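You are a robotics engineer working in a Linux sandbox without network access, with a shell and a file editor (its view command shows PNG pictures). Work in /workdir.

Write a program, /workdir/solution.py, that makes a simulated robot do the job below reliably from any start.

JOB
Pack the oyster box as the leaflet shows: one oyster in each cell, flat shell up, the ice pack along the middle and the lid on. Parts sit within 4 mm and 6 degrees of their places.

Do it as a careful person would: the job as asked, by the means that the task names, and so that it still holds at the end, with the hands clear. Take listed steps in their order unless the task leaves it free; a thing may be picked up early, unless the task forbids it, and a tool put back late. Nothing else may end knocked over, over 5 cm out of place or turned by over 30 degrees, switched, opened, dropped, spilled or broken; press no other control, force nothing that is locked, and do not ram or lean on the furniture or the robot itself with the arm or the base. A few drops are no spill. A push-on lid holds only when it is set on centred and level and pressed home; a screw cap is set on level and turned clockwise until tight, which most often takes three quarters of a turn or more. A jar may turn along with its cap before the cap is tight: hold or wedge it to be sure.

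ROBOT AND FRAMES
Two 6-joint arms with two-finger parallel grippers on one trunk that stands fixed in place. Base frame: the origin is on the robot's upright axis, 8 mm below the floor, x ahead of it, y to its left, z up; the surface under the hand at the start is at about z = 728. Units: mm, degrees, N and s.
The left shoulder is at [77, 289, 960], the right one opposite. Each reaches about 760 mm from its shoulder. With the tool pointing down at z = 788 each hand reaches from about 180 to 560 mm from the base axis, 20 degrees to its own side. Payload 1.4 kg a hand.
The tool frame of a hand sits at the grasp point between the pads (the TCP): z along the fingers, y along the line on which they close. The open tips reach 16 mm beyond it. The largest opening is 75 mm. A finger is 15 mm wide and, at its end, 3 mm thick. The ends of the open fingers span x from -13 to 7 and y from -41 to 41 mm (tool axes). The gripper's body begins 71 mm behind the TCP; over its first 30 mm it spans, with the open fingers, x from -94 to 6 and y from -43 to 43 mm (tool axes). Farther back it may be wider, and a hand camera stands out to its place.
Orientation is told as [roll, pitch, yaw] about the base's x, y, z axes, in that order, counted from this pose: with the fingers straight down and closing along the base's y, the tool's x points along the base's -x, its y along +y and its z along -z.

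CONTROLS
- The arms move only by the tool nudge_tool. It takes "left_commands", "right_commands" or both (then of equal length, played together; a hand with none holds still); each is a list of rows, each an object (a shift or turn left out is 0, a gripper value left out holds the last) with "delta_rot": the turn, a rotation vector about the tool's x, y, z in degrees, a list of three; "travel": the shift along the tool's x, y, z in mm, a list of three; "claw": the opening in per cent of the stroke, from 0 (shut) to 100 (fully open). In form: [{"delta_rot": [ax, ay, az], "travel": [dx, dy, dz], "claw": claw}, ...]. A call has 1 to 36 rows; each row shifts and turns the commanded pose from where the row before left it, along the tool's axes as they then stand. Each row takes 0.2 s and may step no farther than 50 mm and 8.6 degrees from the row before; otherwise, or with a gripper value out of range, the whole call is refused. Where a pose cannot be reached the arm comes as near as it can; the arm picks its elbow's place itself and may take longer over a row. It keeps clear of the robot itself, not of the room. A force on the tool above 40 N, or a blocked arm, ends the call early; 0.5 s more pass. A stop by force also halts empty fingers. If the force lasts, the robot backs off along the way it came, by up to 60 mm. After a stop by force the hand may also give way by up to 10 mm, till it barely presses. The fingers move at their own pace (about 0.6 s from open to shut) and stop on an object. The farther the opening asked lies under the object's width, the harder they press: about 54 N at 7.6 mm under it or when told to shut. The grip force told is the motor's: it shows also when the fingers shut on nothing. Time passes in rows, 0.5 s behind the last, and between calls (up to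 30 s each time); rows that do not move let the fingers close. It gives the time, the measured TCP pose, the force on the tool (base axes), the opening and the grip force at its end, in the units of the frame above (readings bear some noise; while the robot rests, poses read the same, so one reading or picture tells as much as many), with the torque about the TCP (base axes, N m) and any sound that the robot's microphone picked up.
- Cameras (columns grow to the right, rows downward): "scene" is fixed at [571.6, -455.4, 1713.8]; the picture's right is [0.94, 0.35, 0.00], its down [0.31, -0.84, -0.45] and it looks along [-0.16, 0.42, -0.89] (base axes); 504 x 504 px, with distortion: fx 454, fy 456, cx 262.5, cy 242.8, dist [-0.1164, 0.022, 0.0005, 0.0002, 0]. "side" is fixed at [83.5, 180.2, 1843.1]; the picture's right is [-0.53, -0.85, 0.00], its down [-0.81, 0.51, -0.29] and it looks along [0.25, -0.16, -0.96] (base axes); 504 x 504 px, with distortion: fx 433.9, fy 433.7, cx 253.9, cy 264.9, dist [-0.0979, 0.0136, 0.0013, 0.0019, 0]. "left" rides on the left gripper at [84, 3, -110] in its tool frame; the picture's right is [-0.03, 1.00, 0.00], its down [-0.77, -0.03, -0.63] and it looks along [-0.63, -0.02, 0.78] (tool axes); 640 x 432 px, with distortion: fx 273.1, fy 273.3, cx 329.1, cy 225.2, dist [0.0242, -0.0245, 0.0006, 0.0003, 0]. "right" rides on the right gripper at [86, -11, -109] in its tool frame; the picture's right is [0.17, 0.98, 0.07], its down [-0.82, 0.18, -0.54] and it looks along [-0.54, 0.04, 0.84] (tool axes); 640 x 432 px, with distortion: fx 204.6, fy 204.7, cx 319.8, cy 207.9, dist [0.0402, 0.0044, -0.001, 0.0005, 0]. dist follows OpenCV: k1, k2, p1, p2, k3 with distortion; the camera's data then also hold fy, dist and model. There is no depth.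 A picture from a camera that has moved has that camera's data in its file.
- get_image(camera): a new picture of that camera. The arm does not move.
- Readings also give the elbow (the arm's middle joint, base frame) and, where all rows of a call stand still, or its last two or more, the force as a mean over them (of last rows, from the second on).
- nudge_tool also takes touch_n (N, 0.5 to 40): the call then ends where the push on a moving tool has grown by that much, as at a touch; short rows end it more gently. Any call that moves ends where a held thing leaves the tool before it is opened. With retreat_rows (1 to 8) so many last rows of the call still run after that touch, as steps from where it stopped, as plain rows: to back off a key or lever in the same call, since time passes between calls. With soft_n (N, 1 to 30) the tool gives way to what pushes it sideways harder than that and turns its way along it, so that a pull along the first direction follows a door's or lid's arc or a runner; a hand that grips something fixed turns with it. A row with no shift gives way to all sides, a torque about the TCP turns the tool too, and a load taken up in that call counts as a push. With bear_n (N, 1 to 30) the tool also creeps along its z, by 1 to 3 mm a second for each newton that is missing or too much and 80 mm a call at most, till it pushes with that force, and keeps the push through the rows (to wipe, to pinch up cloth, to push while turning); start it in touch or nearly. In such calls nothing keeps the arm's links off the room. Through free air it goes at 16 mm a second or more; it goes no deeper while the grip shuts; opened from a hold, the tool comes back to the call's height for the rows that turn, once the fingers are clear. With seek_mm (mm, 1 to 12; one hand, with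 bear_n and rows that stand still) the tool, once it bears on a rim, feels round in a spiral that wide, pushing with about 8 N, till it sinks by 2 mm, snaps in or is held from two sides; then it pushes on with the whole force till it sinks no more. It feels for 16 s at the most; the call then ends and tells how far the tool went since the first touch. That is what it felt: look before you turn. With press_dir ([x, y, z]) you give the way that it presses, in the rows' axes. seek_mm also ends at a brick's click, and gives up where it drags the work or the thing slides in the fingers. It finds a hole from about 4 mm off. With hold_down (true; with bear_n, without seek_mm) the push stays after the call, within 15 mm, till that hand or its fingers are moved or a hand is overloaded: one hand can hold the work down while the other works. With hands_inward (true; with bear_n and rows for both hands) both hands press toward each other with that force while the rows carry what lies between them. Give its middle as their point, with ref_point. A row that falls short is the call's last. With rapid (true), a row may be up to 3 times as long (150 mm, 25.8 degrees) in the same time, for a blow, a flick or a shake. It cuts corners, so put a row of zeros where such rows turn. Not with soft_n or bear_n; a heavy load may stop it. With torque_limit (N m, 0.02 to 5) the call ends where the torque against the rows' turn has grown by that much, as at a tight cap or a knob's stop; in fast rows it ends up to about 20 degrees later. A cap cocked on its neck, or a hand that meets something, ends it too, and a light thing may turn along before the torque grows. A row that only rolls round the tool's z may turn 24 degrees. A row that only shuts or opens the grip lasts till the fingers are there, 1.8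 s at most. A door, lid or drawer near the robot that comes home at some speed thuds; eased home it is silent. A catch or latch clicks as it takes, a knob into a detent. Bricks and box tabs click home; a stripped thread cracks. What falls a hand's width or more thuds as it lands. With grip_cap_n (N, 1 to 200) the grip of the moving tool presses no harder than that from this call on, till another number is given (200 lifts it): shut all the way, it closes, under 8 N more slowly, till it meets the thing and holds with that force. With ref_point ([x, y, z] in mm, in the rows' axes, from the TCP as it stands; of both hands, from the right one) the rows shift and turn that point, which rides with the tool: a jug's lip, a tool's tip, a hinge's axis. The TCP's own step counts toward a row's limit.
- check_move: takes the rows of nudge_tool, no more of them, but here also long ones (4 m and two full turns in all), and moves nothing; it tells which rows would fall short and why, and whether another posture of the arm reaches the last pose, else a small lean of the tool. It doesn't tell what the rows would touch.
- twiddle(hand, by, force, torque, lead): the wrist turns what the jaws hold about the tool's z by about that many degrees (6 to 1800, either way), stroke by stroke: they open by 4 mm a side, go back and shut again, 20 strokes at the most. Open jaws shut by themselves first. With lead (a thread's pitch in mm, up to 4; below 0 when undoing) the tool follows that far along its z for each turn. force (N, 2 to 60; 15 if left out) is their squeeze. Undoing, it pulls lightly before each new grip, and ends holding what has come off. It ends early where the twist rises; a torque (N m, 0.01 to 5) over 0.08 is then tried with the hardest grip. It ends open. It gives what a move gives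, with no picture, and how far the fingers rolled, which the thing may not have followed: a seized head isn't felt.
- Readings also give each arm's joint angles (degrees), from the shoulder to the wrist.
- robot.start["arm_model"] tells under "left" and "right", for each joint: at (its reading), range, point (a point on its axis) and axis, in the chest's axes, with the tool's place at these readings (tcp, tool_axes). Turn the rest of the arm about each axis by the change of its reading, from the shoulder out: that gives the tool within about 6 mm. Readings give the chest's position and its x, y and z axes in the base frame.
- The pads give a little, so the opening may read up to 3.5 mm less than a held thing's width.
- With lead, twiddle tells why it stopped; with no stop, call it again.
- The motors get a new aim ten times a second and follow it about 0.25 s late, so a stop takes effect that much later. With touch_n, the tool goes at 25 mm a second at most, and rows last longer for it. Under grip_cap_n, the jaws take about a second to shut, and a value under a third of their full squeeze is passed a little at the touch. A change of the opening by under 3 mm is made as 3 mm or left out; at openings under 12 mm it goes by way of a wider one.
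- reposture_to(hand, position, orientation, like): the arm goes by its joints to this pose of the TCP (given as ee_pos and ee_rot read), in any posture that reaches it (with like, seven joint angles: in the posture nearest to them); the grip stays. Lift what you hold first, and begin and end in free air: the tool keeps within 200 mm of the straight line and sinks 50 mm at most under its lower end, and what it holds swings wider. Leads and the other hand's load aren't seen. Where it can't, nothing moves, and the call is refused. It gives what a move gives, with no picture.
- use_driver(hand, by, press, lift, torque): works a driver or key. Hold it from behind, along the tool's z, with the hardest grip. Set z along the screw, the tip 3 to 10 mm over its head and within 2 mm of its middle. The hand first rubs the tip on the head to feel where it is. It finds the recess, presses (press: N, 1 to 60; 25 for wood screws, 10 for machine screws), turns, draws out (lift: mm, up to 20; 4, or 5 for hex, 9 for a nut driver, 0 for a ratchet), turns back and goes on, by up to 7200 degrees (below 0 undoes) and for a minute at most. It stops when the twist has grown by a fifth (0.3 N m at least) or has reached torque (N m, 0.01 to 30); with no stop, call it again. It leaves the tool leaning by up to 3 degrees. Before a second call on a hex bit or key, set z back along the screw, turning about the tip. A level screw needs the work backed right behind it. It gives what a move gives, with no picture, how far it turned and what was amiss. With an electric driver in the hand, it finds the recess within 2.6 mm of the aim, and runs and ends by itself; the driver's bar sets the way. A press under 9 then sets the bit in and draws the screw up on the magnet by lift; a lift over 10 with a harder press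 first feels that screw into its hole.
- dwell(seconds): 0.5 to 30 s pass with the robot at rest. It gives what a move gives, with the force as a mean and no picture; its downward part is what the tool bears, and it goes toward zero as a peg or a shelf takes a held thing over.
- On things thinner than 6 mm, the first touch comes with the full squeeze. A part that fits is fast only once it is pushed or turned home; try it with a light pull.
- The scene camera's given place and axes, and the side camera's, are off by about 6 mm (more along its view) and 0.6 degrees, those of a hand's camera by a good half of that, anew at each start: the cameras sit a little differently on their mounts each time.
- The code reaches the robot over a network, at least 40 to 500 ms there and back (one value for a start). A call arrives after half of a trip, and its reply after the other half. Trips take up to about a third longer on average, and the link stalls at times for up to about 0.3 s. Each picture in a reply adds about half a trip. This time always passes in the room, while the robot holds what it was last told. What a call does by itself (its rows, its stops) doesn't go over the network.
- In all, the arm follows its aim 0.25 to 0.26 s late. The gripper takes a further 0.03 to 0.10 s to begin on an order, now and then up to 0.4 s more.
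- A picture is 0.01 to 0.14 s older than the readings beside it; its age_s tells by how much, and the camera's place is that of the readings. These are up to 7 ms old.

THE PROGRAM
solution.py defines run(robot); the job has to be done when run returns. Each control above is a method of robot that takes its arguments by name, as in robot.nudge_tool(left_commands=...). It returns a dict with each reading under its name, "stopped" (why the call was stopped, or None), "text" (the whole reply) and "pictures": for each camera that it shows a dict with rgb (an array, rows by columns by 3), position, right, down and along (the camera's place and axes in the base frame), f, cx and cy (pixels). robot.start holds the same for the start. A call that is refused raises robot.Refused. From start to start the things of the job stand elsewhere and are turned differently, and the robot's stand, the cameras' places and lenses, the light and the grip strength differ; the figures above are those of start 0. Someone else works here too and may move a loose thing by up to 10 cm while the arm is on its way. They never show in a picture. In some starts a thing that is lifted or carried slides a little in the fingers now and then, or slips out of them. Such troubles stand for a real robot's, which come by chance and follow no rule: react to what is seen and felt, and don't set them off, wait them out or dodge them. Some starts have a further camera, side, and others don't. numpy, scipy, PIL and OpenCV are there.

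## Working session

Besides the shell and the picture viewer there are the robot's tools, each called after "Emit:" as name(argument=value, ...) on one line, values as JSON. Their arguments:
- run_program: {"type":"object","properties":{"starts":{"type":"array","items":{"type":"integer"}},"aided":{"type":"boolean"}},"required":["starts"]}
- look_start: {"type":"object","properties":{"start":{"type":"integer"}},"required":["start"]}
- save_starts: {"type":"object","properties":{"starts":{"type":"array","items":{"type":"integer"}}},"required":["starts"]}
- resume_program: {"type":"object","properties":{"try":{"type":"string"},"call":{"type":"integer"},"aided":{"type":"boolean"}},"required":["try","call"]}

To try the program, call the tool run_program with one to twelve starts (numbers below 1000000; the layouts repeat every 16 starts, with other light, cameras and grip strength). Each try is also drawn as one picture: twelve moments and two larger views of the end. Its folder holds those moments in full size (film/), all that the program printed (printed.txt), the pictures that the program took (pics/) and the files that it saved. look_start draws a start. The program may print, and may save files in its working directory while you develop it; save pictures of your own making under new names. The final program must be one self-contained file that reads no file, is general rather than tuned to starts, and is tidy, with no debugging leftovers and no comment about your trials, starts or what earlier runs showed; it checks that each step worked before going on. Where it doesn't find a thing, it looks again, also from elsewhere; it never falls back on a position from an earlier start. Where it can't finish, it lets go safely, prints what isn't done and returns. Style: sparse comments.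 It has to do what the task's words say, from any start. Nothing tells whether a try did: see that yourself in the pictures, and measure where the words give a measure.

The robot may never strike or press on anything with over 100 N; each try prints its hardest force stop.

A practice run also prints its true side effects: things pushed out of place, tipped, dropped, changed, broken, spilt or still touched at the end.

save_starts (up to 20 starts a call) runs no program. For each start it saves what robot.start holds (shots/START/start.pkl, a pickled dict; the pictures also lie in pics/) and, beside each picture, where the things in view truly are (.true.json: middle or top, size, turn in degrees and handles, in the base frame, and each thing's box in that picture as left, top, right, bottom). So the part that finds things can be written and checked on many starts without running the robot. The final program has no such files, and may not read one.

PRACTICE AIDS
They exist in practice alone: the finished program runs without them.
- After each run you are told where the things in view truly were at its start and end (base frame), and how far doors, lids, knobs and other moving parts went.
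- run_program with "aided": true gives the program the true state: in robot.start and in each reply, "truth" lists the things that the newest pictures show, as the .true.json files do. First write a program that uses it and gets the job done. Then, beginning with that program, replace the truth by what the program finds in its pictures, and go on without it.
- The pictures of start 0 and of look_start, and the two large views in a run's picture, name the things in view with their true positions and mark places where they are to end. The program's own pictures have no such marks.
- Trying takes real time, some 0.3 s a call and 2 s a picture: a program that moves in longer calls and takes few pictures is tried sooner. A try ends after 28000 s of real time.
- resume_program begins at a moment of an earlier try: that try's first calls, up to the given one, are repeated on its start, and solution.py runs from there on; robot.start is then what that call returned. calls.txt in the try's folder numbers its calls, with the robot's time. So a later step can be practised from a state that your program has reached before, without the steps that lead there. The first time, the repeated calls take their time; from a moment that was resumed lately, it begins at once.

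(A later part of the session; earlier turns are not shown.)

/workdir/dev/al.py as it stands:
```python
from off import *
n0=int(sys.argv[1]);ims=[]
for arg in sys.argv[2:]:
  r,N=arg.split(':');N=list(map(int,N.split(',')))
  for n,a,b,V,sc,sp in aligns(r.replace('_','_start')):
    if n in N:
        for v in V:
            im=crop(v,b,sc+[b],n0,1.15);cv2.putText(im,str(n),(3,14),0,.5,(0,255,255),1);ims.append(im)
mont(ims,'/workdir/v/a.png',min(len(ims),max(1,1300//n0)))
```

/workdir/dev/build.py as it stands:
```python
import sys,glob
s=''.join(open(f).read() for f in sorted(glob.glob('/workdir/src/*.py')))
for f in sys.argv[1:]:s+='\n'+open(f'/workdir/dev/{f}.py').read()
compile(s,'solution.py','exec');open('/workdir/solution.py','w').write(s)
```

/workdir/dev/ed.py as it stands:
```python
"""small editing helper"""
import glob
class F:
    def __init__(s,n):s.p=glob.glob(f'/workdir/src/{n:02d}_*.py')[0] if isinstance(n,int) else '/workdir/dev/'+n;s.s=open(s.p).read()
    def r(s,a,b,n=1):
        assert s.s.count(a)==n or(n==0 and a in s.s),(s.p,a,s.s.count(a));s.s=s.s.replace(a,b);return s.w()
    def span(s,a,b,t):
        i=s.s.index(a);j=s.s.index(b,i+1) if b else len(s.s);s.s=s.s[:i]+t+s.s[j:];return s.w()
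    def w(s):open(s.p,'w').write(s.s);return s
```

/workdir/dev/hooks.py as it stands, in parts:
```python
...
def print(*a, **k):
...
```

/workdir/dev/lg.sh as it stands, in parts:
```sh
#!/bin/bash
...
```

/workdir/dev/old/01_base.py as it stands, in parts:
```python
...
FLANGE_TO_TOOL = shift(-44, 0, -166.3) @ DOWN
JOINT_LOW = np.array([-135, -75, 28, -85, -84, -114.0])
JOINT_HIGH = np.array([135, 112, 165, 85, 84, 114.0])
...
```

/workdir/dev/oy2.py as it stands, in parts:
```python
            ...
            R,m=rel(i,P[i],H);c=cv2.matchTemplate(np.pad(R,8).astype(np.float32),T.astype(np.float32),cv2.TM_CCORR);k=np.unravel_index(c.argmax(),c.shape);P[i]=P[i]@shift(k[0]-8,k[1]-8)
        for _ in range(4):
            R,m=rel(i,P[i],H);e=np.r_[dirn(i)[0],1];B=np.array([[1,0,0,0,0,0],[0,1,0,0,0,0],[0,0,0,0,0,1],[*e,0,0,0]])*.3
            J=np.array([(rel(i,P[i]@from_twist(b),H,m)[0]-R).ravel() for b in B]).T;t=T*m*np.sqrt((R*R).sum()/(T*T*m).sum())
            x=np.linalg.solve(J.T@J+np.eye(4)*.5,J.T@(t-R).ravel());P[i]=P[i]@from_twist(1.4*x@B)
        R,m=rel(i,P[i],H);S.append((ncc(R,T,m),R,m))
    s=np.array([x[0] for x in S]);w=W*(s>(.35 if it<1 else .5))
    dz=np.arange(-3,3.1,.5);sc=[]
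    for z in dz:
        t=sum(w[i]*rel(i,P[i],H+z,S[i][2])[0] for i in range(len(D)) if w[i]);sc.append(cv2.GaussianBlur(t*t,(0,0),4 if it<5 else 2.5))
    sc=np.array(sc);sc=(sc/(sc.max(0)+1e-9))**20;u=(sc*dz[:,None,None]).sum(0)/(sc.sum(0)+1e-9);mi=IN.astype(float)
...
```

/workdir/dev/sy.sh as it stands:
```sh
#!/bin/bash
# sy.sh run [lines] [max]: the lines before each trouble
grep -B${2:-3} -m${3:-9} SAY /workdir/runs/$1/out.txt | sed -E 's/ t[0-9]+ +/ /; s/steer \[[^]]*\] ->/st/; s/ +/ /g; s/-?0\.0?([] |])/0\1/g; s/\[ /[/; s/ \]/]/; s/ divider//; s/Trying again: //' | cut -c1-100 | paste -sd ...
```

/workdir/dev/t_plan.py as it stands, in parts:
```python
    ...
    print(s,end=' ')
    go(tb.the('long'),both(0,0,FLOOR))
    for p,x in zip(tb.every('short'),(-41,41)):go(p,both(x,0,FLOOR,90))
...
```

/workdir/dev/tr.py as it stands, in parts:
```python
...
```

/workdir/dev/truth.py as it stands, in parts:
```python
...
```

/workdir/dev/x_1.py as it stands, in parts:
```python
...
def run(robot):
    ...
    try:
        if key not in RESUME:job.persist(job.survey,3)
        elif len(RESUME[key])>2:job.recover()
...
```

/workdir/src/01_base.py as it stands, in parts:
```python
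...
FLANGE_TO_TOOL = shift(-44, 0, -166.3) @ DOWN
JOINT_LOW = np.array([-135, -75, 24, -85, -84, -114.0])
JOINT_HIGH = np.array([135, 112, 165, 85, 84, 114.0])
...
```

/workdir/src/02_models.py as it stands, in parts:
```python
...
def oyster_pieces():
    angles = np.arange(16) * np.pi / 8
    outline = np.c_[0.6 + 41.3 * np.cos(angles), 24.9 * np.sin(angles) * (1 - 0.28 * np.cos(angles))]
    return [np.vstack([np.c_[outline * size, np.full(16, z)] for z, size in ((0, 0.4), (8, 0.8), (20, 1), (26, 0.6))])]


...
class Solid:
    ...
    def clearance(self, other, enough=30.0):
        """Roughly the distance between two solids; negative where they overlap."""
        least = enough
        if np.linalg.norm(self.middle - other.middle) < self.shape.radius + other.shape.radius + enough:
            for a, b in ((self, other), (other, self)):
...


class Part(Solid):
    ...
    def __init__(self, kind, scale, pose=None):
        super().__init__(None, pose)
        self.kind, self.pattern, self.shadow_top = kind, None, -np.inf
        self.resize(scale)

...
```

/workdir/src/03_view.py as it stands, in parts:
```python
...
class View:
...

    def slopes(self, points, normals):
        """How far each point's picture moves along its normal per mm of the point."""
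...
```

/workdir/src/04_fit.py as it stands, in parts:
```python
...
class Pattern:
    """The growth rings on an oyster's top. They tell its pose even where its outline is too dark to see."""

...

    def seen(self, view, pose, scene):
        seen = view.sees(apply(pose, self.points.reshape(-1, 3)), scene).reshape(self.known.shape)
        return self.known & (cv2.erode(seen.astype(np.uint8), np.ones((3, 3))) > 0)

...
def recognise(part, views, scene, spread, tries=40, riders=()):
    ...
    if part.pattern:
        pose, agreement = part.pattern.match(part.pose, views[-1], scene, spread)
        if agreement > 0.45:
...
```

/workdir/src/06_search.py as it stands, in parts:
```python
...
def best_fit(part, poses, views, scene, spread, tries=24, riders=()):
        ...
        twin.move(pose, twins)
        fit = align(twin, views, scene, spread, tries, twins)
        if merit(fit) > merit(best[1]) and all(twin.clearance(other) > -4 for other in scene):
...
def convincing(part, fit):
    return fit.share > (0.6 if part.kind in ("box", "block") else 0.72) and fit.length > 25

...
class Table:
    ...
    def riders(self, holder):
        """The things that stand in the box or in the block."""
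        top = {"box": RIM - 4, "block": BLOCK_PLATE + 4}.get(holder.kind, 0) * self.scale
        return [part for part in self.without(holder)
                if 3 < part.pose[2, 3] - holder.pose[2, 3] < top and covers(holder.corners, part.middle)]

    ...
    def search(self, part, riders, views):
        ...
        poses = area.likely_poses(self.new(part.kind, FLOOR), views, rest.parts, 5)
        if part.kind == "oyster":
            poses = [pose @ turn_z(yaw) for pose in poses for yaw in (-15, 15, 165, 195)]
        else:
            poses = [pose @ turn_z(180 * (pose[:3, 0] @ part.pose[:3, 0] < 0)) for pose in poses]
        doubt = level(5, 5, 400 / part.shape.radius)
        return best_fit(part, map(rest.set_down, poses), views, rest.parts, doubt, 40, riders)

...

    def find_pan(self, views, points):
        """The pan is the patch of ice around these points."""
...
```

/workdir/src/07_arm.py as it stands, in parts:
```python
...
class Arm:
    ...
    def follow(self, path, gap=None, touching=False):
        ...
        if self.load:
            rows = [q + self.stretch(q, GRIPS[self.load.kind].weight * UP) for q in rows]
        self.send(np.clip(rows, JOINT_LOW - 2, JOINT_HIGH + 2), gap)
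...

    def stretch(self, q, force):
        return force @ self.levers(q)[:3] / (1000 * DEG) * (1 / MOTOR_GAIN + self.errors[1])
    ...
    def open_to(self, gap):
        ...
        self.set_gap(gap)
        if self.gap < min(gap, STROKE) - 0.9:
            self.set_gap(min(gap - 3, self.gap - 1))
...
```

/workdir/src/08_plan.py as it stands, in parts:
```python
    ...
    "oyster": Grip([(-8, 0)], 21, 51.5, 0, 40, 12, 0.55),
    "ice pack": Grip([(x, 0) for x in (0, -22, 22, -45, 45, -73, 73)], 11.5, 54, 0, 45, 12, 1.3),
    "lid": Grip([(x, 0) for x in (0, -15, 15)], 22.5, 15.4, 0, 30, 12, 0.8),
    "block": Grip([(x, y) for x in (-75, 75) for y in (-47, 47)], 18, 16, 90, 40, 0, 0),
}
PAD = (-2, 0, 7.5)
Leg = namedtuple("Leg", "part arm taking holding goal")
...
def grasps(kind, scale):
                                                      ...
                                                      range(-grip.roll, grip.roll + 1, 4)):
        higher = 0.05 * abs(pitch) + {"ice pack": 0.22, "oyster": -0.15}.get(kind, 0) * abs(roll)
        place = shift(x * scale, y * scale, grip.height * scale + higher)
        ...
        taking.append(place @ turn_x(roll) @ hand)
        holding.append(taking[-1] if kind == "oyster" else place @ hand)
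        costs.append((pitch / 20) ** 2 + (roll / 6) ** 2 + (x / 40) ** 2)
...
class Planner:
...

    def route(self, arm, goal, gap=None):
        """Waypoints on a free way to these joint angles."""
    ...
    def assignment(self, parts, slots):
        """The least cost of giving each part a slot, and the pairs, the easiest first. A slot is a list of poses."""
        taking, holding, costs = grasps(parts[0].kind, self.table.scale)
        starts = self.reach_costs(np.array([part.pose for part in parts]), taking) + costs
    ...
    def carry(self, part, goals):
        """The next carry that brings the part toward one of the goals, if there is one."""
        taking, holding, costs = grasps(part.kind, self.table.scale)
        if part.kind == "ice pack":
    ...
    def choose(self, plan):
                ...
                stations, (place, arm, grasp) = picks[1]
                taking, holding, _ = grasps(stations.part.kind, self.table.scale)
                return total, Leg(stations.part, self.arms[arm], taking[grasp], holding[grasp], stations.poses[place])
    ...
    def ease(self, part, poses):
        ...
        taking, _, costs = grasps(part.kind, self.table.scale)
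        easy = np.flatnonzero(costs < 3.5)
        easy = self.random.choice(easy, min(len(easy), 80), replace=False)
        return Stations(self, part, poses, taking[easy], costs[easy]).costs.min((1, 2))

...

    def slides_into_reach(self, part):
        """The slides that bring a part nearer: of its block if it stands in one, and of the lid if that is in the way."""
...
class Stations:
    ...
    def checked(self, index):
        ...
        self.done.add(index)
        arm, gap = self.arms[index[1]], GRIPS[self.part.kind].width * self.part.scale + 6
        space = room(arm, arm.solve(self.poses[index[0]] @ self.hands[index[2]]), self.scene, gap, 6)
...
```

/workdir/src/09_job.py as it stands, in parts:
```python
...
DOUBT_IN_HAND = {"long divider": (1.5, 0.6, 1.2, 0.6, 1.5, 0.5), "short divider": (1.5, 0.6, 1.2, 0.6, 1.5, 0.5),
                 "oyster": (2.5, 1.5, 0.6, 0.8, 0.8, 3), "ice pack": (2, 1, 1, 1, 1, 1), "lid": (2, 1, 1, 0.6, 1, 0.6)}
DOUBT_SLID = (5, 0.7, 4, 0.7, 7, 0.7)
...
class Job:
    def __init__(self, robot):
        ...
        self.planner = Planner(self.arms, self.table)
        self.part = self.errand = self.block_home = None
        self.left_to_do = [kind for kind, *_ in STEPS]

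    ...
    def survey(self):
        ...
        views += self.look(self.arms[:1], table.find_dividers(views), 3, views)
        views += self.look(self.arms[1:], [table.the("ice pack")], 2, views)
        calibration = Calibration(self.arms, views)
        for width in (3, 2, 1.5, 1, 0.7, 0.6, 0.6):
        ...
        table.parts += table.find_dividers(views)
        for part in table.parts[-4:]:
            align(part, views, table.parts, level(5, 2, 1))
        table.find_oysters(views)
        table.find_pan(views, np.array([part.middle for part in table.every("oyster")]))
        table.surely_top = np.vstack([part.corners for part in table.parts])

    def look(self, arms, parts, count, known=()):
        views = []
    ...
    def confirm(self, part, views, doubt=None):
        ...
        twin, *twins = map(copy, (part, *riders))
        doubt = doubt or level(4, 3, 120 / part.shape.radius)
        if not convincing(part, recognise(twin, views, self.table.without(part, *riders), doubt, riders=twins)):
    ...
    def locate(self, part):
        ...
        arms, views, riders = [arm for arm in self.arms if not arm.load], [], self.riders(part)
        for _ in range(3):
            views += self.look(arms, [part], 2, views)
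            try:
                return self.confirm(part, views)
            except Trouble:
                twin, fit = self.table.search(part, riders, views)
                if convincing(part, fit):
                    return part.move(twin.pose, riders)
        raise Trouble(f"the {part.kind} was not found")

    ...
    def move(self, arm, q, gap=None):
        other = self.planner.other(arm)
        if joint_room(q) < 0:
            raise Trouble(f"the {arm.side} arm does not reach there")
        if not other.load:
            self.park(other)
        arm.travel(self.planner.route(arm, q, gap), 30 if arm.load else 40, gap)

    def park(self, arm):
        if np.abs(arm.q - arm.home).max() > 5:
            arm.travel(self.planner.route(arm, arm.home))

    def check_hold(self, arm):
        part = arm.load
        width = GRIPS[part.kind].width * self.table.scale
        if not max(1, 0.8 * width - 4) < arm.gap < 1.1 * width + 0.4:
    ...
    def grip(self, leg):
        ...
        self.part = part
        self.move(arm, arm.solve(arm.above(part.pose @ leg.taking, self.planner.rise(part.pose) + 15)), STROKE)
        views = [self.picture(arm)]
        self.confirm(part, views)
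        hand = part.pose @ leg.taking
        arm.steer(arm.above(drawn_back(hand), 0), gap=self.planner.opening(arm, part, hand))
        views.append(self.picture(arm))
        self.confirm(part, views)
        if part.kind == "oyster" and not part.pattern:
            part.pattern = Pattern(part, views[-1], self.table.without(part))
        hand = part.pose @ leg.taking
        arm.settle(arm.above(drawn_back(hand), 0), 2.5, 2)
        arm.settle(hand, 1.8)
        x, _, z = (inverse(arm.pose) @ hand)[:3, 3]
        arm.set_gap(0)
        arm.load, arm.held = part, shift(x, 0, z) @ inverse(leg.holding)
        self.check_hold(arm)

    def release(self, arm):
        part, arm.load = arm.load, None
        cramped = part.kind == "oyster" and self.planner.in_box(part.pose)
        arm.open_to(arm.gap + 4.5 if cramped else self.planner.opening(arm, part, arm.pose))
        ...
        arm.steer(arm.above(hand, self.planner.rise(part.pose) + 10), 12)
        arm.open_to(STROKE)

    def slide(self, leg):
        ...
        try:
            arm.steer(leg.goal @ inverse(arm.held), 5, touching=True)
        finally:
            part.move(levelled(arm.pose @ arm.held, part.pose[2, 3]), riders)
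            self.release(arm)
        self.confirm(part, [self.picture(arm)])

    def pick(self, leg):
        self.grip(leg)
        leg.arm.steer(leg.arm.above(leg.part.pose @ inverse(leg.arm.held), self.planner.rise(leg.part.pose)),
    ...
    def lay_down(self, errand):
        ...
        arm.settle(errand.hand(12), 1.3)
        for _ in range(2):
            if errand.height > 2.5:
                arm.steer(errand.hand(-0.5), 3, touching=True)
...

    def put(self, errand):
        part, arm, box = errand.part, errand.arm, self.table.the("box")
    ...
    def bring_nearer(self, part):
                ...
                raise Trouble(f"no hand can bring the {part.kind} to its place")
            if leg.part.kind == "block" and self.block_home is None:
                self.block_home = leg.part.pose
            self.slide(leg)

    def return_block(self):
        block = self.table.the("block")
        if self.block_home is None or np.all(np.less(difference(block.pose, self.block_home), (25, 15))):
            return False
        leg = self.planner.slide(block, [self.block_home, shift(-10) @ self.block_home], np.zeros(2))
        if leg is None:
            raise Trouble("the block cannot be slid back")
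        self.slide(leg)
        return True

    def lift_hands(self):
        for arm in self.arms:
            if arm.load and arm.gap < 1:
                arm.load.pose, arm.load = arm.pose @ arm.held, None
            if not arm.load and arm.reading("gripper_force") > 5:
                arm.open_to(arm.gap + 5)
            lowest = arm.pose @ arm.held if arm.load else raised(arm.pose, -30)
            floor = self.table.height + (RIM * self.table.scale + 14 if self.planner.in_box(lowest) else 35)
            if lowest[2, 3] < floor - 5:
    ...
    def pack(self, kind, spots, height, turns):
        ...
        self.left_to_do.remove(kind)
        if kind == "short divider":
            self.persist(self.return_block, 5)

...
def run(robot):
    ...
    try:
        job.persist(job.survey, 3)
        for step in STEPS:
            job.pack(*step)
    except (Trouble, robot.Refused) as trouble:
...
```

```bash
cd /workdir/dev && export OMP_NUM_THREADS=1 OPENBLAS_NUM_THREADS=1 && python3 - <<'EOF'
from ed import F
f=F(1)
f.r("JOINT_LOW = np.array([-135, -75, 24,","JOINT_LOW = np.array([-135, -75, 28,")
f=F(2)
f.span("    outline = np.c_[0.6 + 41.3","\n\n\nPIECES",'''    x, y = 41.3 * np.cos(angles), 24.8 * np.sin(angles) * (1 - 0.3 * np.cos(angles))
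    rings = (0, 0.4), (8, 0.8), (19.7, 1), (24.5 + 0.04 * x, 0.7)
    return [np.vstack([np.c_[x * size, y * size, z + 0 * x] for z, size in rings])]''')
f.r("self.kind, self.pattern, self.shadow_top = kind, None, -np.inf","self.kind, self.grip, self.pattern, self.shadow_top = kind, kind, None, -np.inf")
f=F(4)
f.span('''    """The growth rings''','''    def seen(''','''    """The growth rings on the oysters' flat shells. They tell a pose even where the outline is too dark to see."""

    def __init__(self, oysters, views, scene):
        shape = oysters[0].shape
        grid = np.dstack(np.meshgrid(*[np.arange(a, b, 1.2) for a, b in zip(shape.low[:2], shape.high)], indexing="ij"))
        roof = shape.planes[shape.planes[:, 2] > 0.1]
        self.points = np.dstack([grid, np.min(-(grid @ roof[:, :2].T + roof[:, 3]) / roof[:, 2], -1)])
        self.top = covers(shape.corners, grid, 2.5)
        sights = [(part.pose, view, [other for other in scene if other is not part])
                  for part in oysters for view in sorted(views, key=lambda view: view.grain(part.middle))[:4]]
        self.learn(sights)
        self.learn([(self.match(pose, view, rest, level(1.5, 1, 1.5))[0], view, rest) for pose, view, rest in sights])

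    def learn(self, sights):
        self.marks = sum(self.relief(view, pose[None], self.seen(view, pose, rest))[0] for pose, view, rest in sights)

''')
f.r("scene).reshape(self.known.shape)\n        return self.known &","scene).reshape(self.top.shape)\n        return self.top &")
f=F(3)
f.r('''    def slopes(self''','''    def grain(self, point):
        """How many mm of a level surface one pixel spans there."""
        ray = self.eye - point
        return ray @ ray / (abs(ray[2]) * self.focal[0]) if self.contains(self.project(point[None]))[0] else np.inf

    def slopes(self''')
f=F(6)
f.r('''        top = {"box": RIM - 4, "block": BLOCK_PLATE + 4}.get(holder.kind, 0) * self.scale
        return [part for part in self.without(holder)
                if 3 < part.pose''','''        top = {"box": RIM - 4, "block": BLOCK_PLATE + 6}.get(holder.kind, -np.inf) * self.scale
        return [part for part in self.without(holder)
                if part.pose''')
f.r('''fit.share > (0.6 if part.kind in ("box", "block") else 0.72)''','''fit.share > (0.62 if part.kind == "box" else 0.72)''')
f=F(7)
f.r("GRIPS[self.load.kind]","GRIPS[self.load.grip]")
f.r("min(gap, STROKE) - 0.9","min(gap, STROKE) - 1.4")
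f=F(8)
f.r('''    "ice pack": Grip([(x, 0) for x in (0, -22, 22, -45, 45, -73, 73)]''','''    "oyster's hinge": Grip([(20, 0)], 21, 43, 0, 40, 12, 0.55),
    "ice pack": Grip([(x, 0) for x in (0, -22, 22, -73, 73)]''')
f.r('''18, 16, 90, 40, 0, 0),
''','''18, 16, 90, 40, 0, 0),
    "box": Grip([(x, y) for x in (0, -41, 41, -83, 83) for y in (-105, 105)], 59, 6, 0, 30, 0, 0),
''')
f.r('''holding.append(taking[-1] if kind == "oyster" else''','''holding.append(taking[-1] if "oyster" in kind else''')
f.r('''{"ice pack": 0.22, "oyster": -0.15}.get(kind, 0) * abs(roll)''','''(0.22 * (kind == "ice pack") - 0.15 * ("oyster" in kind)) * abs(roll)''')
f.r('''    least = enough
    for k, (solid, margin) in enumerate(zip(arm.solids(q, gap), (10, 10, 10, 0, 3, 0))):''','''    solids = arm.solids(q, gap)
    least = Solid(solids[3].shape, forward(arm.side, q)).clearance(TRUNK, enough + 14) - 14
    for k, (solid, margin) in enumerate(zip(solids, (10, 10, 10, 0, 3, 0))):''')
f.r("GRIPS[part.kind]","GRIPS[part.grip]").r("grasps(part.kind","grasps(part.grip",0).r("grasps(parts[0].kind","grasps(parts[0].grip").r("grasps(stations.part.kind","grasps(stations.part.grip").r("GRIPS[self.part.kind]","GRIPS[self.part.grip]")
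f.r('''    def route(self''','''    def headroom(self, part, hand):
        """How far above its hold on a part the open hand is clear of everything."""
        tops = [other.corners[:, 2].max() for other in self.table.parts
                if other.kind != "leaflet" and covers(other.corners, hand[:3, 3], -65)]
        return max(self.rise(part.pose) + 12, max(tops, default=0) + 25 - hand[2, 3])

    def route(self''')
f.r('''        easy = np.flatnonzero(costs < 3.5)
        easy = self.random.choice(easy, min(len(easy), 80), replace=False)
''','''        easy = costs < 3.5
''')
f.r('''        taking, holding, costs = grasps(part.grip, self.table.scale)
        if part.kind == "ice pack":''','''        if part.kind == "oyster":
            part.grip = "oyster's hinge" if self.in_box(part.pose) else "oyster"
        taking, holding, costs = grasps(part.grip, self.table.scale)
        if part.kind == "ice pack":''')
f.r('''    def slides_into_reach(self''','''    def box_slide(self):
        """A short slide of the box that makes its far cells much easier to reach, if there is one."""
        box, oyster = self.table.the("box"), self.table.the("oyster")
        ways, costs = self.slides(box, 36)
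        poses = np.vstack([[box.pose], ways[:, -1]])
        cells = [shift(*np.multiply((x, y, FLOOR), box.scale)) @ turn_z(90) for x, y in CELLS]
        strain = np.minimum(np.max([self.ease(oyster, poses @ cell) for cell in cells], 0), 8)
        extra = 3 * (strain[1:] - strain[0]) + costs
        return self.slide(box, poses[1:], np.where(extra < -1.5, extra, np.inf))

    def slides_into_reach(self''')
f=F(9)
f.r('"oyster": (2.5, 1.5, 0.6, 0.8, 0.8, 3)','"oyster": (2.5, 1.5, 1.5, 0.8, 0.8, 3)')
f.r('''        self.part = self.errand = self.block_home = None
''','''        self.part, self.errand, self.homes = None, None, {}
''')
f.r('''        views += self.look(self.arms[1:], [table.the("ice pack")], 2, views)
''','''        table.find_oysters(views)
        oysters = table.every("oyster")
        for part in oysters + 2 * table.every("ice pack"):
            views += self.look(self.arms[1:], [part], 1, views)
''')
f.r('''        for part in table.parts[-4:]:
            align(part, views, table.parts, level(5, 2, 1))
        table.find_oysters(views)
        table.find_pan(views, np.array([part.middle for part in table.every("oyster")]))
        table.surely_top = np.vstack([part.corners for part in table.parts])
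''','''        for part in table.parts[-4:]:
            align(part, views, table.parts, level(5, 2, 1))
        table.study_oysters(views)
        table.find_pan(views, np.array([part.middle for part in oysters]))
        table.surely_top = np.vstack([part.corners for part in table.parts])
        self.homes = {part: part.pose for part in table.every("block") + table.every("box")}
''')
F(6).r('''    def find_pan(self''','''    def study_oysters(self, views):
        oysters = self.every("oyster")
        for part in oysters:
            both_ways = part.pose, part.pose @ turn_z(180)
            part.pose = best_fit(part, both_ways, views, self.without(part), level(3, 2, 4))[0].pose
        pattern = Pattern(oysters, views, self.parts)
        for part in oysters:
            part.pattern = pattern

    def find_pan(self''')
f=F(9)
f.r("doubt = doubt or level(4, 3, 120 / part.shape.radius)","doubt = doubt or level(4, 3, 120 / part.shape.radius, 1.5)")
f.span('''            try:
                return self.confirm(part, views)''','''        raise Trouble(f"the {part.kind} was not found")''','''            twin, fit = self.table.search(part, riders, views)
            if fit.share > least and convincing(part, fit):
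                return part.move(twin.pose, riders)
''')
f.r('''        for _ in range(3):
            views += self.look(arms, [part], 2, views)''','''        for least in (0.85, 0.8, 0.72):
            views += self.look(arms, [part], 2, views)''')
f.r('''            arm.travel(self.planner.route(arm, arm.home))
''','''            other = self.planner.other(arm)
            try:
                way = self.planner.route(arm, arm.home)
            except Trouble:
                other.travel(self.planner.route(other, other.home))
                way = self.planner.route(arm, arm.home)
            arm.travel(way)
''')
f.r("GRIPS[part.kind]","GRIPS[part.grip]")
f.span("        self.move(arm, arm.solve(arm.above(part.pose @ leg.taking","        x, _, z = ",'''        hand = part.pose @ leg.taking
        self.move(arm, arm.solve(arm.above(hand, self.planner.headroom(part, hand))), STROKE)
        views = [self.picture(arm)]
        self.confirm(part, views)
        hand = part.pose @ leg.taking
        arm.steer(arm.above(drawn_back(hand), 0), gap=self.planner.opening(arm, part, hand))
        arm.expect_down_at(drawn_back(hand), 11)
        self.confirm(part, views + [self.picture(arm)])
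        hand = part.pose @ leg.taking
        arm.settle(arm.above(drawn_back(hand), 0), 2.5, 2)
        arm.settle(hand, 1.8)
        arm.expect_down_at(hand, 5)
''')
f.span("        cramped = part.kind","        arm.open_to(STROKE)",'''        arm.open_to(self.planner.opening(arm, part, arm.pose))
        hand = arm.pose
        arm.steer(arm.above(drawn_back(hand), 0), 5, touching=True)
        arm.steer(arm.above(hand, self.planner.headroom(part, hand)), 12)
''')
f.r('''            arm.steer(leg.goal @ inverse(arm.held), 5, touching=True)
        finally:
            part.move(levelled(arm.pose @ arm.held, part.pose[2, 3]), riders)''','''            arm.steer(leg.goal @ inverse(arm.held), 5, touching=True)
        finally:
            part.move(levelled(arm.pose @ arm.held, self.table.height), riders)''')
f.r('''        self.confirm(part, [self.picture(arm)])

    def pick''','''        self.confirm(part, [self.picture(arm)])
        part.move(levelled(part.pose, self.table.height), riders)

    def pick''')
f.span('''        for _ in range(2):
            if errand.height > 2.5''','''    def put(''','''        for _ in range(4):
            arm.steer(errand.hand(0), 3, touching=True)
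            arm.press(-2.5 * UP)
            errand.expect_below(7)
            self.inspect(errand)
            if not errand.to_box or misfit(levelled(inverse(errand.goal) @ errand.part.pose, 0), [np.eye(4)]) < 0.35:
                break

''')
f.span('''            if leg.part.kind == "block" and''','''    def lift_hands''','''            self.slide(leg)

    def draw_box_near(self):
        box = self.table.the("box")
        if difference(box.pose, self.homes[box])[0] < 8 and (leg := self.planner.box_slide()):
            self.slide(leg)

    def tidy_up(self):
        """Slides the block or the box back if it has come far from its place."""
        for part, home in self.homes.items():
            if np.any(np.greater(difference(part.pose, home), (43, 25))):
                goals = between(part.pose, home, 12, 8)[-3:]
                leg = self.planner.slide(part, goals, np.arange(3, 0, -1))
                if leg is None:
                    raise Trouble(f"the {part.kind} cannot be slid back")
                self.slide(leg)
                return True
        return False

''')
f.r('''        if kind == "short divider":
            self.persist(self.return_block, 5)''','''        if kind in ("short divider", "ice pack"):
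            self.persist(self.tidy_up, 6)''')
f.r('''        job.persist(job.survey, 3)
''','''        job.persist(job.survey, 3)
        job.persist(job.draw_box_near, 3)
''')
F(7).r('''    def stretch(self''','''    def expect_down_at(self, pose, tolerance):
        if (self.pose - pose)[2, 3] > tolerance:
            self.send([self.angles])
            raise Trouble(f"the {self.side} hand came down on something")

    def stretch(self''')
f=F(6)
f.r('''        return best_fit(part, map(rest.set_down, poses), views, rest.parts, doubt, 40, riders)''','''        return best_fit(part, [part.pose, *map(rest.set_down, poses)], views, rest.parts, doubt, 40, riders)''')
f.r("fit = align(twin, views, scene, spread, tries, twins)","fit = recognise(twin, views, scene, spread, tries, twins)")
F(4).r('''        pose, agreement = part.pattern.match(part.pose, views[-1], scene, spread)''','''        view = min(views, key=lambda view: view.grain(part.middle))
        pose, agreement = part.pattern.match(part.pose, view, scene, spread)''')
F('x_1.py').r("job.persist(job.survey,3)","job.persist(job.survey,3);job.persist(job.draw_box_near,3)")
F('t_plan.py').r("    go(tb.the('long')","    l=pl.box_slide()\n    if l:print('BOX',l.arm.side,desc(l.taking),(l.goal-l.part.pose)[:2,3],round(wrap(yaw_of(l.goal)-yaw_of(l.part.pose))),end=' | ');box.move(l.goal)\n    go(tb.the('long')")
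EOF
(python3 t_plan.py 16 17 18 19 20 21 22 23 > /tmp/a.txt 2>&1 & python3 t_plan.py 24 25 26 27 28 29 30 31 > /tmp/b.txt 2>&1; wait); cat /tmp/a.txt /tmp/b.txt | sed -E 's/ x-[789] / /g; s/oy://g; s/ r-?0//g; s/ +/ /g' | cut -c1-420
```

```text
16 Traceback (most recent call last):
 File "/workdir/dev/t_plan.py", line 22, in <module>
 l=pl.box_slide()
 File "/workdir/src/08_plan.py", line 241, in box_slide
 strain = np.minimum(np.max([self.ease(oyster, poses @ cell) for cell in cells], 0), 8)
 ~~~~~~~~~^^^^^^^^^^^^^^^^^^^^^^
 File "/workdir/src/08_plan.py", line 208, in ease
 taking, _, costs = grasps(part.grip, self.table.scale)
 ^^^^^^^^^
AttributeError: 'Part' object has no attribute 'grip'
24 Traceback (most recent call last):
 File "/workdir/dev/t_plan.py", line 22, in <module>
 l=pl.box_slide()
 File "/workdir/src/08_plan.py", line 241, in box_slide
 strain = np.minimum(np.max([self.ease(oyster, poses @ cell) for cell in cells], 0), 8)
 ~~~~~~~~~^^^^^^^^^^^^^^^^^^^^^^
 File "/workdir/src/08_plan.py", line 208, in ease
 taking, _, costs = grasps(part.grip, self.table.scale)
 ^^^^^^^^^
AttributeError: 'Part' object has no attribute 'grip'
```

```bash
cd /workdir/dev && export OMP_NUM_THREADS=1 OPENBLAS_NUM_THREADS=1 && cat >> off.py <<'EOF'
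def _ss(s,d):s.__dict__.update(d);s.__dict__.setdefault('grip',s.kind)
Part.__setstate__=_ss
EOF
cat > tp.sh <<'EOF'
(python3 t_plan.py 16 17 18 19 20 21 22 23 > /tmp/a.txt 2>&1 & python3 t_plan.py 24 25 26 27 28 29 30 31 > /tmp/b.txt 2>&1; wait); cat /tmp/a.txt /tmp/b.txt | python3 -c "
import sys,re
for l in sys.stdin:
    p=l.strip().split('| ');print(l[:2],' | '.join(re.sub(' +',' ',x) for x in p if re.search('BOX|slide|FAIL|p-?(3|4)\\\\d|^t |Error',x))[:330])"
EOF
bash tp.sh
```

```text
16 t 8
17 17 BOX left x0 p-5 r0 [-36. 12.] -24  | sh:slide lid x0 p0 r0 [-60. 12.] 0,slide block x79 p-15 r0 [-96. -24.] 0,L x-23 p-5 r0, | t 24
18 sh:slide lid x0 p0 r0 [-72. 0.] -8,slide block x74 p-20 r0 [-108. -36.] 0,L x22 p0 r0, | ic:R x-22 p-44 r-12, | t 37
19 ic:L x0 p-35 r4, | t 3
20 sh:slide lid x0 p0 r0 [-36. 0.] 0,slide block x75 p-10 r0 [-48. -12.] 0,L x22 p5 r4, | oy:R x-8 p-30 r0, | ic:slide ice pack x73 p-40 r8 [-72. -96.] 8,R x22 p-45 r0, | t 27
21 ic:R x-21 p-45 r0,L x0 p0 r0, | t 46
22 ic:R x-20 p-30 r-4, | t 11
23 sh:slide block x79 p-15 r0 [-48. -48.] -8,L x23 p0 r0, | oy:R x-8 p-30 r0, | ic:slide ice pack x-77 p-45 r0 [-60. -72.] -16,R x-23 p-35 r0,L x0 p-10 r0, | t 40
24 t 8
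25 t 24
26 26 BOX left x0 p-10 r0 [-36. -12.] 0  | sh:slide block x70 p-20 r0 [-84. -48.] -16,L x21 p5 r0, | t 27
27 27 BOX left x0 p-5 r0 [-36. -12.] -24  | lo:slide lid x0 p-5 r0 [-72. 108.] -24,slide block x76 p-35 r0 [-180. -48.] -24,L x0 p-5 r0, | oy:R x-8 p-30 r0, | ic:R x-22 p-35 r-8, | t 17
28 ic:R x-21 p-35 r-4, | t 23
29 t 30
30 sh:slide lid x0 p-5 r0 [-12. 12.] -8,slide block x77 p-10 r0 [-36. -24.] -8,L x23 p-25 r-4, | t 14
31 t 54
```

```bash
cd /workdir/dev && python3 - <<'EOF'
from ed import F
F(8).r("np.where(extra < -1.5, extra, np.inf)","np.where((extra < -1.5) & (costs < 1.5), extra, np.inf)")
EOF
python3 build.py hooks x_1 && sed -i 's/if self.in_box(part.pose) else "oyster"/if self.in_box(part.pose) or self.table.parts.index(part) % 2 else "oyster"/' ../solution.py && grep -c "index(part) % 2" ../solution.py
```

```text
1
```

Emit:
run_program(starts=[38,42], aided=true)

```text
start 38: the program ran to its end; ended at 2652 s after 801 calls; force stops 0; side effects: none; picture: runs/019_start38/film.png
truly, at the start (base frame, mm): oyster box middle [437.0, 142.0, 743.0], turned -173.0 degrees; long divider middle [542.0, 415.0, 737.0], turned -102.0 degrees; short divider middle [574.0, 408.0, 737.0], turned 78.0 degrees; short divider middle [607.0, 401.0, 737.0], turned 78.0 degrees; cupped oyster middle [367.0, -126.0, 734.0], turned -87.0 degrees; cupped oyster middle [367.0, -215.0, 734.0], turned -159.0 degrees; cupped oyster middle [343.0, -305.0, 734.0], turned 168.0 degrees; cupped oyster middle [270.0, -130.0, 734.0], turned -90.0 degrees; cupped oyster middle [251.0, -217.0, 734.0], turned -17.0 degrees; cupped oyster middle [228.0, -319.0, 734.0], turned -120.0 degrees; ice pack middle [597.0, -197.0, 720.0], turned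 81.0 degrees; box lid middle [378.0, 481.0, 725.0], turned -102.0 degrees; ice pan middle [309.0, -223.0, 721.0], turned -97.0 degrees; divider block middle [574.0, 408.0, 721.0], turned -102.0 degrees
truly, at the end (base frame, mm): oyster box middle [513.0, 264.0, 743.0], turned 172.0 degrees; long divider middle [513.0, 264.0, 735.0], turned 172.0 degrees; short divider middle [551.0, 259.0, 735.0], turned -98.0 degrees; short divider middle [476.0, 269.0, 735.0], turned 82.0 degrees; cupped oyster middle [368.0, -122.0, 734.0], turned -87.0 degrees; cupped oyster middle [381.0, -182.0, 734.0], turned -163.0 degrees; cupped oyster middle [343.0, -305.0, 734.0], turned 168.0 degrees; cupped oyster middle [523.0, 318.0, 728.0], turned 25.0 degrees; cupped oyster middle [251.0, -217.0, 734.0], turned -17.0 degrees; cupped oyster middle [332.0, -174.0, 734.0], turned -22.0 degrees; ice pack middle [597.0, -197.0, 720.0], turned 81.0 degrees; box lid middle [378.0, 503.0, 725.0], turned -98.0 degrees; ice pan middle [309.0, -223.0, 721.0], turned -97.0 degrees; divider block middle [588.0, 449.0, 721.0], turned -101.0 degrees; yellow gift tin middle [273.0, -812.0, 723.0], turned 43.0 degrees
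Trying again: the right arm was stopped: stopped in row 5 (right hand): the held thing left the tool; the commanded pose is now the measured one.
Trying again: the right arm was stopped: stopped in row 4 (right hand): the held thing left the tool; the commanded pose is now the measured one.
Trying again: the right arm was stopped: stopped in row 5 (right hand): the held thing left the tool; the commanded pose is now the measured one.
Trying again: the left hand came down on something.
Trying again: the left hand came down on something.
Trying again: the left arm was stopped: stopped in row 8 (left hand): the held thing left the tool; the commanded pose is now the measured one.
Trying again: the left hand came down on something.
Trying again: the left arm was stopped: stopped in row 5 (left hand): the held thing left the tool; the commanded pose is now the measured one.
Trying again: the left arm was stopped: stopped in row 1 (left hand): the held thing left the tool; the commanded pose is now the measured one.
Trying again: the left arm was stopped: stopped in row 1 (left hand): the held thing left the tool; the commanded pose is now the measured one.
Trying again: the oyster is not in the fingers.
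Trying again: the oyster is not in the fingers.
Trying again: the oyster is not in the fingers.
Trying again: the oyster is not in the fingers.
Trying again: the box was not found.
Trying again: the box was not found.
Trying again: the left arm was stopped: stopped in row 5 (left hand): the held thing left the tool; the commanded pose is now the measured one.
Trying again: the left arm was stopped: stopped in row 5 (left hand): the held thing left the tool; the commanded pose is now the measured one.
Trying again: the oyster was not found.
Trying again: the oyster is not where it was.
Trying again: the left hand came down on something.
Trying again: the left hand came down on something.

start 42: the program ran to its end; ended at 1233 s after 405 calls; force stops 0; side effects: none; picture: runs/019_start42/film.png
truly, at the start (base frame, mm): oyster box middle [491.0, 54.0, 754.0], turned -15.0 degrees; long divider middle [625.0, 291.0, 748.0], turned -102.0 degrees; short divider middle [658.0, 284.0, 748.0], turned 78.0 degrees; short divider middle [691.0, 277.0, 748.0], turned 78.0 degrees; cupped oyster middle [416.0, -187.0, 744.0], turned 61.0 degrees; cupped oyster middle [407.0, -262.0, 744.0], turned 115.0 degrees; cupped oyster middle [355.0, -337.0, 744.0], turned 20.0 degrees; cupped oyster middle [307.0, -143.0, 744.0], turned -141.0 degrees; cupped oyster middle [309.0, -219.0, 744.0], turned -132.0 degrees; cupped oyster middle [273.0, -315.0, 744.0], turned -88.0 degrees; ice pack middle [567.0, -232.0, 731.0], turned -120.0 degrees; box lid middle [476.0, 427.0, 736.0], turned -110.0 degrees; ice pan middle [348.0, -236.0, 731.0], turned -108.0 degrees
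truly, at the end (base frame, mm): oyster box middle [460.0, 252.0, 766.0], turned -119.0 degrees; long divider middle [460.0, 252.0, 757.0], turned 61.0 degrees; short divider middle [479.0, 285.0, 757.0], turned 151.0 degrees; short divider middle [615.0, 229.0, 756.0], turned 62.0 degrees; cupped oyster middle [416.0, -187.0, 744.0], turned 61.0 degrees; cupped oyster middle [407.0, -262.0, 744.0], turned 115.0 degrees; cupped oyster middle [355.0, -337.0, 744.0], turned 20.0 degrees; cupped oyster middle [307.0, -143.0, 744.0], turned -141.0 degrees; cupped oyster middle [309.0, -219.0, 744.0], turned -132.0 degrees; cupped oyster middle [273.0, -315.0, 744.0], turned -88.0 degrees; ice pack middle [567.0, -232.0, 731.0], turned -120.0 degrees; box lid middle [514.0, 505.0, 736.0], turned -109.0 degrees; ice pan middle [348.0, -236.0, 731.0], turned -108.0 degrees; yellow gift tin middle [319.0, -815.0, 749.0], turned -58.0 degrees; divider block middle [587.0, 247.0, 732.0], turned -119.0 degrees
Trying again: the left hand came down on something.
Trying again: the block is not where it was.
Trying again: the short divider caught on something.
Trying again: the box was not found.
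Trying again: the box was not found.
Trying again: the short divider caught on something.
Trying again: the box was not found.
Trying again: the box was not found.
Trying again: the box was not found.
Trying again: the box was not found.
Trying again: the box was not found.
Trying again: the box was not found.
```

```bash
cd /workdir/dev && export OMP_NUM_THREADS=1 OPENBLAS_NUM_THREADS=1 && ./sy.sh 019_start42 8 4; python3 tr.py 019_start42 60 330 "oyster box" | paste -sd';' | cut -c1-900; echo; grep -E "GRIP|gap 0.0|SAY" ../runs/019_start38/out.txt | sed -E 's/ t[0-9]+ +/ /; s/Trying again: //; s/ +/ /g' | cut -c1-70 | sed -n 7,40p | paste -sd';'; python3 tr.py 019_start38 160 800 "oyster box" | paste -sd';' | sed 's/oyster bo//g; s/ z\[712,775\]//g'| cut -c1-900
```

```text
91 ck;91 GRIP left long [624. 290 732.] x13 p-25 r-8 to [453. 43. 730];93 align#4 long 0.96 113 [-1.6 1.3 -0.5 0 0 -0.2];94 st [0.8 0.9 0.8|-0.1 0 0];95 align#5 long 0.97 227 [-0.3 -0.1 0 0 0 0.1];96 st [2.7 -1.2 2.6|-0.5 -0.6 0];97 st [0.4 0.3 2.5|-0.1 -0.1 0];98 st [1.3 0.6 5.9|-0.1 -0.2 0.1];99 SAY the left hand came down on something.
150 st [1.7 0.3 -0.3|0.2 -0.4 0.1];151 st [2.5 -0.5 1.5|0 -0.8 0.1];152 gap 75.0 -> 74.7 F 0;152 ck;152 MISFIT 0.00 long [0 0 0 0 0 0];152 ck;152 GRIP left block [658. 282. 724.] x70 p-20 r0 to [574. 234. 724.];155 align#20 block 0.35 483 [-1.4 -5.2 0.7 0 0 -0.6];155 SAY the block is not where it was.
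251 align#48 short 0.96 195 [1.4 0 0.3 0 -1.7 0];252 wiggled [1.6 -3.6 9.8|-0.6 -0.5 -0.2];252 height 7.8;254 press [0 0 -8.] moved [-0.4 -0.1 -0.7|0.3 0.3 0];256 align#49 box 0.84 1140 [-0.9 -0.1 -1.8 -0.2 0.1 -0.3];256 align#50 short 0.98 176 [0.3 0.1 0.8 0.1 0 -0.1];256 align#51 short 0.98 179 [1.3 0 0 0 0 0];256 height 8.3;256 SAY the short caught on something.;256 ck;256 RECOVER short;257 st [-1.3 5.1 -15.2|2.1 0.4 -0.2];261 SEARCH box [528. 87. 724.] 0.51 858;265 SEARCH box [534. 91. 724.] 0.43 1603;269 SEARCH box [556. 24. 724.] 0.44 2471;269 SAY the box was not found.
62 oyster bo[491,54,754] y-15 z[722,787];91 oyster bo[454,43,754] y-15 z[722,787];137 oyster bo[451,43,754] y-15 z[722,787];198 oyster bo[451,49,754] y-15 z[722,787];203 oyster bo[452,49,754] y-16 z[722,787];216 oyster bo[451,49,754] y-16 z[722,787];245 oyster bo[454,54,754] y-15 z[722,787];250 oyster bo[453,54,754] y-15 z[722,787];255 oyster bo[456,52,755] y-15 z[722,787];259 oyster bo[455,58,798] y-15 z[756,841];261 oyster bo[455,58,798] y-15 z[755,841];265 oyster bo[455,58,798] y-15 z[755,840];267 oyster bo[455,58,797] y-15 z[755,840];269 oyster bo[455,58,797] y-15 z[754,840];272 oyster bo[454,61,804] y-15 z[759,849];274 oyster bo[461,86,783] y-18 z[744,822];276 oyster bo[459,72,754] y-20 z[722,787];298 oyster bo[460,72,754] y-20 z[722,787];303 oyster bo[459,73,754] y-20 z[722,787];308 oyster bo[459,80,794] y-20 z[752,835];312 oyster bo[459,80,793] y-20 z[752,835];314 oyster bo[459,80

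177 GRIP right oyster [ 228. -321. 724.] x18 p20 r0 to [ 300. -260. 72;184 gap 0.0 -> 42.1 F 55;200 GRIP right oyster [ 298. -260. 724.] x18 p-5 r4 to [369. 83. 718.];206 gap 0.0 -> 38.6 F 55;208 SAY the right arm was stopped: stopped in row 5 (right hand): the ;222 GRIP right oyster [ 308. -239. 724.] x18 p-5 r4 to [368. 82. 718.];232 gap 0.0 -> 38.6 F 55;234 SAY the right arm was stopped: stopped in row 4 (right hand): the ;248 GRIP right oyster [ 322. -207. 724.] x18 p-10 r4 to [368. 82. 718.;256 gap 0.0 -> 38.6 F 54;258 SAY the right arm was stopped: stopped in row 5 (right hand): the ;277 GRIP left oyster [ 270. -132. 724.] x-7 p0 r0 to [431. 186. 719.];284 gap 0.0 -> 46.0 F 55;312 GRIP left oyster [439. 179. 719.] x18 p-10 r0 to [432. 187. 719.];321 SAY the left hand came down on something.;333 GRIP left oyster [439. 178. 716.] x18 p-15 r4 to [431. 188. 719.];341 SAY the left hand came down on something.;354 GRIP left oyster [440. 179. 717.] x18 p-15 r4 to [433. 188. 719.];364 gap 0.0 -> 38.2 F 55;393 GRIP left oyster [432. 191. 718.] x18 p-5 r0 to [433. 187. 718.];400 gap 0.0 -> 36.7 F 55;402 SAY the left arm was stopped: stopped in row 8 (left hand): the he;415 GRIP left oyster [431. 176. 719.] x18 p-15 r0 to [433. 188. 718.];424 SAY the left hand came down on something.;436 GRIP left oyster [431. 178. 717.] x18 p-20 r-4 to [433. 187. 718.];446 gap 0.0 -> 37.4 F 54;448 SAY the left arm was stopped: stopped in row 5 (left hand): the he;461 GRIP left oyster [439. 193. 719.] x18 p-15 r0 to [431. 187. 718.];468 gap 0.0 -> 31.6 F 51;470 SAY the left arm was stopped: stopped in row 1 (left hand): the he;489 GRIP left oyster [455. 203. 719.] x18 p-5 r0 to [447. 193. 719.];496 SAY the left arm was stopped: stopped in row 1 (left hand): the he;509 GRIP left oyster [468. 227.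 718.] x18 p-5 r0 to [463. 216. 719.];515 gap 0.0 -> 0.0 F 42
163 [438,141,743] y-173;167 [438,142,743] y-173;367 [439,142,743] y-173;452 [439,141,743] y-173;474 [444,148,743] y176;500 [458,172,743] y174;520 [471,192,743] y173;553 [483,210,743] y171;575 [497,232,743] y168;603 [509,249,743] y171;679 [510,251,743] y171;701 [514,261,743] y172;779 [513,261,743] y172
```

```bash
cd /workdir/dev && export OMP_NUM_THREADS=1 OPENBLAS_NUM_THREADS=1 && ./lg.sh 019_start42 228 256 | cut -c1-2100; python3 tr.py 019_start42 244 262 short; python3 tr.py 019_start42 60 160 block; ./lg.sh 019_start42 99 128 | cut -c1-1100; ./lg.sh 019_start38 277 312 | cut -c1-1800;  python3 al.py 300 019_42:20,47,50
```

```text
228 align#38 short 0.96 238 [0 0.3 2.3 0 0 -0.1];229 st [0.1 -0.9 0.9|-0.4 -0.1 -0.1];230 align#39 short 0.96 469 [-0.8 -0.2 1. 0 0 0];231 st [0.4 -0.2 -0.9|0 -0.1 0.1];232 gap 0 -> 2.7 F 60;233 st [0.5 -0.5 -0.7|-0.8 0.1 -0.1];233 PUT short;239 align#40 box 0.89 1167 [-1.1 -1.5 -0.1 -0.1 -0.1 0.3];239 align#41 short 0.81 221 [0 -0.1 -2.5 -0.3 -0.8 0];239 align#42 short 0.99 238 [-11.7 -1.7 -0.4 -2.6 0.3 0.1];240 st [0.1 1.8 -1.5|0.1 0.2 0.2];241 st [-0.1 0 -0.8|-0.4 0.2 0.2];242 st [1.1 -0.9 1.4|-0.3 0.1 0.1];243 st [1.3 -1.7 1.2|-0.3 -0.3 -0.3];244 st [-1.8 -2.2 -1.6|-0.1 0.1 -0.4];244 height 42.2;246 align#43 box 0.85 1171 [-0.7 -5. -0.2 0.1 0.1 0.7];246 align#44 short 0.98 208 [0.2 0 -0.1 -0.1 0.6 0];246 align#45 short 0.98 208 [0 0 0 0 0 0];247 st [1.5 0 0.4|-0.8 -0.1 0.3];248 st [0.8 1.5 0.7|-0.8 0 0.1];249 wiggled [1.3 -0.4 0.6|-0.1 0.1 0];251 align#46 box 0.86 1160 [-0.5 -1.4 -0.1 0.1 -0.1 0.2];251 align#47 short 0.97 197 [-1.1 -0.1 -0.2 -0.1 0.1 0];251 align#48 short 0.96 195 [1.4 0 0.3 0 -1.7 0];252 wiggled [1.6 -3.6 9.8|-0.6 -0.5 -0.2];252 height 7.8;254 press [0 0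 -8.] moved [-0.4 -0.1 -0.7|0.3 0.3 0];256 align#49 box 0.84 1140 [-0.9 -0.1 -1.8 -0.2 0.1 -0.3];256 align#50 short 0.98 176 [0.3 0.1 0.8 0.1 0 -0.1];256 align#51 short 0.98 179 [1.3 0 0 0 0 0];256 height 8.3;256 SAY Trying again: the short caught on something.;256 ck;256 RECOVER short
245 short div[417,63,746] y-105 z[727,764] | short div[489,45,788] y-106 z[769,808]
250 short div[416,63,746] y-105 z[727,764] | short div[491,43,769] y-105 z[750,788]
255 short div[419,61,746] y-105 z[727,765] | short div[493,42,754] y-105 z[735,773]
259 short div[418,69,790] y-105 z[763,817] | short div[492,47,802] y-105 z[781,824]
80 divider b[658,284,732] y-102 z[722,742]
128 divider b[627,237,732] y-110 z[722,742]
99 SAY Trying again: the left hand came down on something.;99 ck;99 RECOVER long;100 st [5.1 -1.2 9.6|-0.1 -1.3 -0.1];106 SEARCH block [658. 282. 724.] 0.97 727;106 LOCATED block [658. 282. 724.];114 SEARCH long [625. 290 732.] 0.99 339;114 LOCATED long [625. 290 732.];114 ck;114 GRIP left long [625. 290 732.] x13 p-25 r-8 to [453. 43. 730];118 align#6 long 0.97 148 [-1.6 0.9 -0.4 0 0 -0.2];119 st [2.6 -1.0 9.6|0.7 -0.9 -0.3];120 align#7 long 0.98 279 [0.6 -0.1 0.2 0 0 -0.1];121 st [5.7 -0.3 12.2|0.8 -1.3 0.3];122 st [-2.1 0.9 -4.6|0.7 0.3 0];123 st [2.3 0.7 1.7|0.6 -0.4 0.2];124 st [0.1 0.7 0.6|0.5 -0.2 0.1];125 gap 0 -> 2.7 F 60;126 st [-4.0 -1.1 -6.2|-1.3 1.5 -0.1];126 PUT long
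277 SEARCH oyster [333. -177. 724.] 1.92 100;277 LOCATED oyster [333. -177. 724.];277 ck;277 GRIP left oyster [270 -132. 724.] x-7 p0 r0 to [431. 186. 719.];279 align#58 oyster 1.92 100 [-3.2 0.7 0.3 0 0 -0.3];280 st [0.8 2.8 -2.4|0.4 0.2 0.2];281 align#59 oyster 1.92 100 [0.1 0 0 0 0 -0.1];282 st [-0.9 0.4 -1.5|-0.3 0.6 0];283 st [0.4 -0.6 1.5|-0.5 0.3 0];284 gap 0 -> 46.0 F 55;285 st [1.4 -2.0 6.5|-0.7 -0.2 -0.1];285 PUT oyster;287 align#60 box 0.92 668 [1. 0.4 -0.2 -0.1 -0.2 -0.1];287 align#61 oyster 1.86 100 [0.3 -0.1 0.8 -0.3 0.6 0.2];287 align#62 oyster 1.86 100 [-0.6 0 -0.5 -0.1 0.6 0];288 st [0.7 -1.9 0.6|-0.3 -0.1 -0.1];289 st [-0.5 0.6 -0.8|0.4 0.1 0];289 height 13.2;290 align#63 box 0.93 628 [0.2 0.2 -0.4 0.3 -0.3 0];290 align#64 oyster 1.89 100 [-0.3 0.1 -0.5 -0.1 0 -0.4];290 align#65 oyster 1.89 100 [-0.6 0 -0.6 0 0.4 0];291 st [-0.2 0.3 1.2|-0.4 0.3 -0.1];292 st [1.6 -1.7 6.8|-1.2 -0.3 0];294 press [0 0 -2.5] moved [-0.2 -0.3 0|0.1 0 -0.1];294 height 6.8;295 align#66 box 0.93 607 [0.4 0.7 -0.3 0.2 -0.3 0.1];295 align#67 oyster 1.91 100 [-0.2 0 -0.2 0 0 -0.1];295 align#68 oyster 1.90 100 [0 0 0 0 0 0];296 st [2.6 -3.4 6.0|-1.0 -0.5 0.2];298 press [0 0 -2.5] moved [-0.1 0.8 0.4|0 0 0.2];298 height 6.4;299 align#69 box 0.91 608 [0.1 0.2 -0.2 0.3 -0.3 0];299 align#70 oyster 1.90 100 [0 0 0 0 0 0.1];299 align#71 oyster 1.90 100 [-0.2 0 -0.2 0 0.1 0];300 st [2.1 -3.0 6.1|-0.9 -0.4 0.3];302 press [0 0 -2.5] moved [0.2 -0.4 0|0 0 -0.1];302 height 6.0;303 align#72 box 0.93 605 [-0.7 -0.4 -0.5 0.3 -0.3 -0.1];303 align#73 oyster 1.91 100 [-0.1 0 0 0 0 0];303 align#74 oyster 1.91 100 [-0.1 0 0 -0.1 0.1 0];304 st [2.2 -2.8 5.8|-1.0 -0.3 0.2];306 press [0 0 -2.5] moved [0.4 0.7 0.1|0 0 0.1];306 height 6.0;307 align#75 box 0.93 606 [0.5 1. -0.3 0.3 -0.3 0.1];307 align#76
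```

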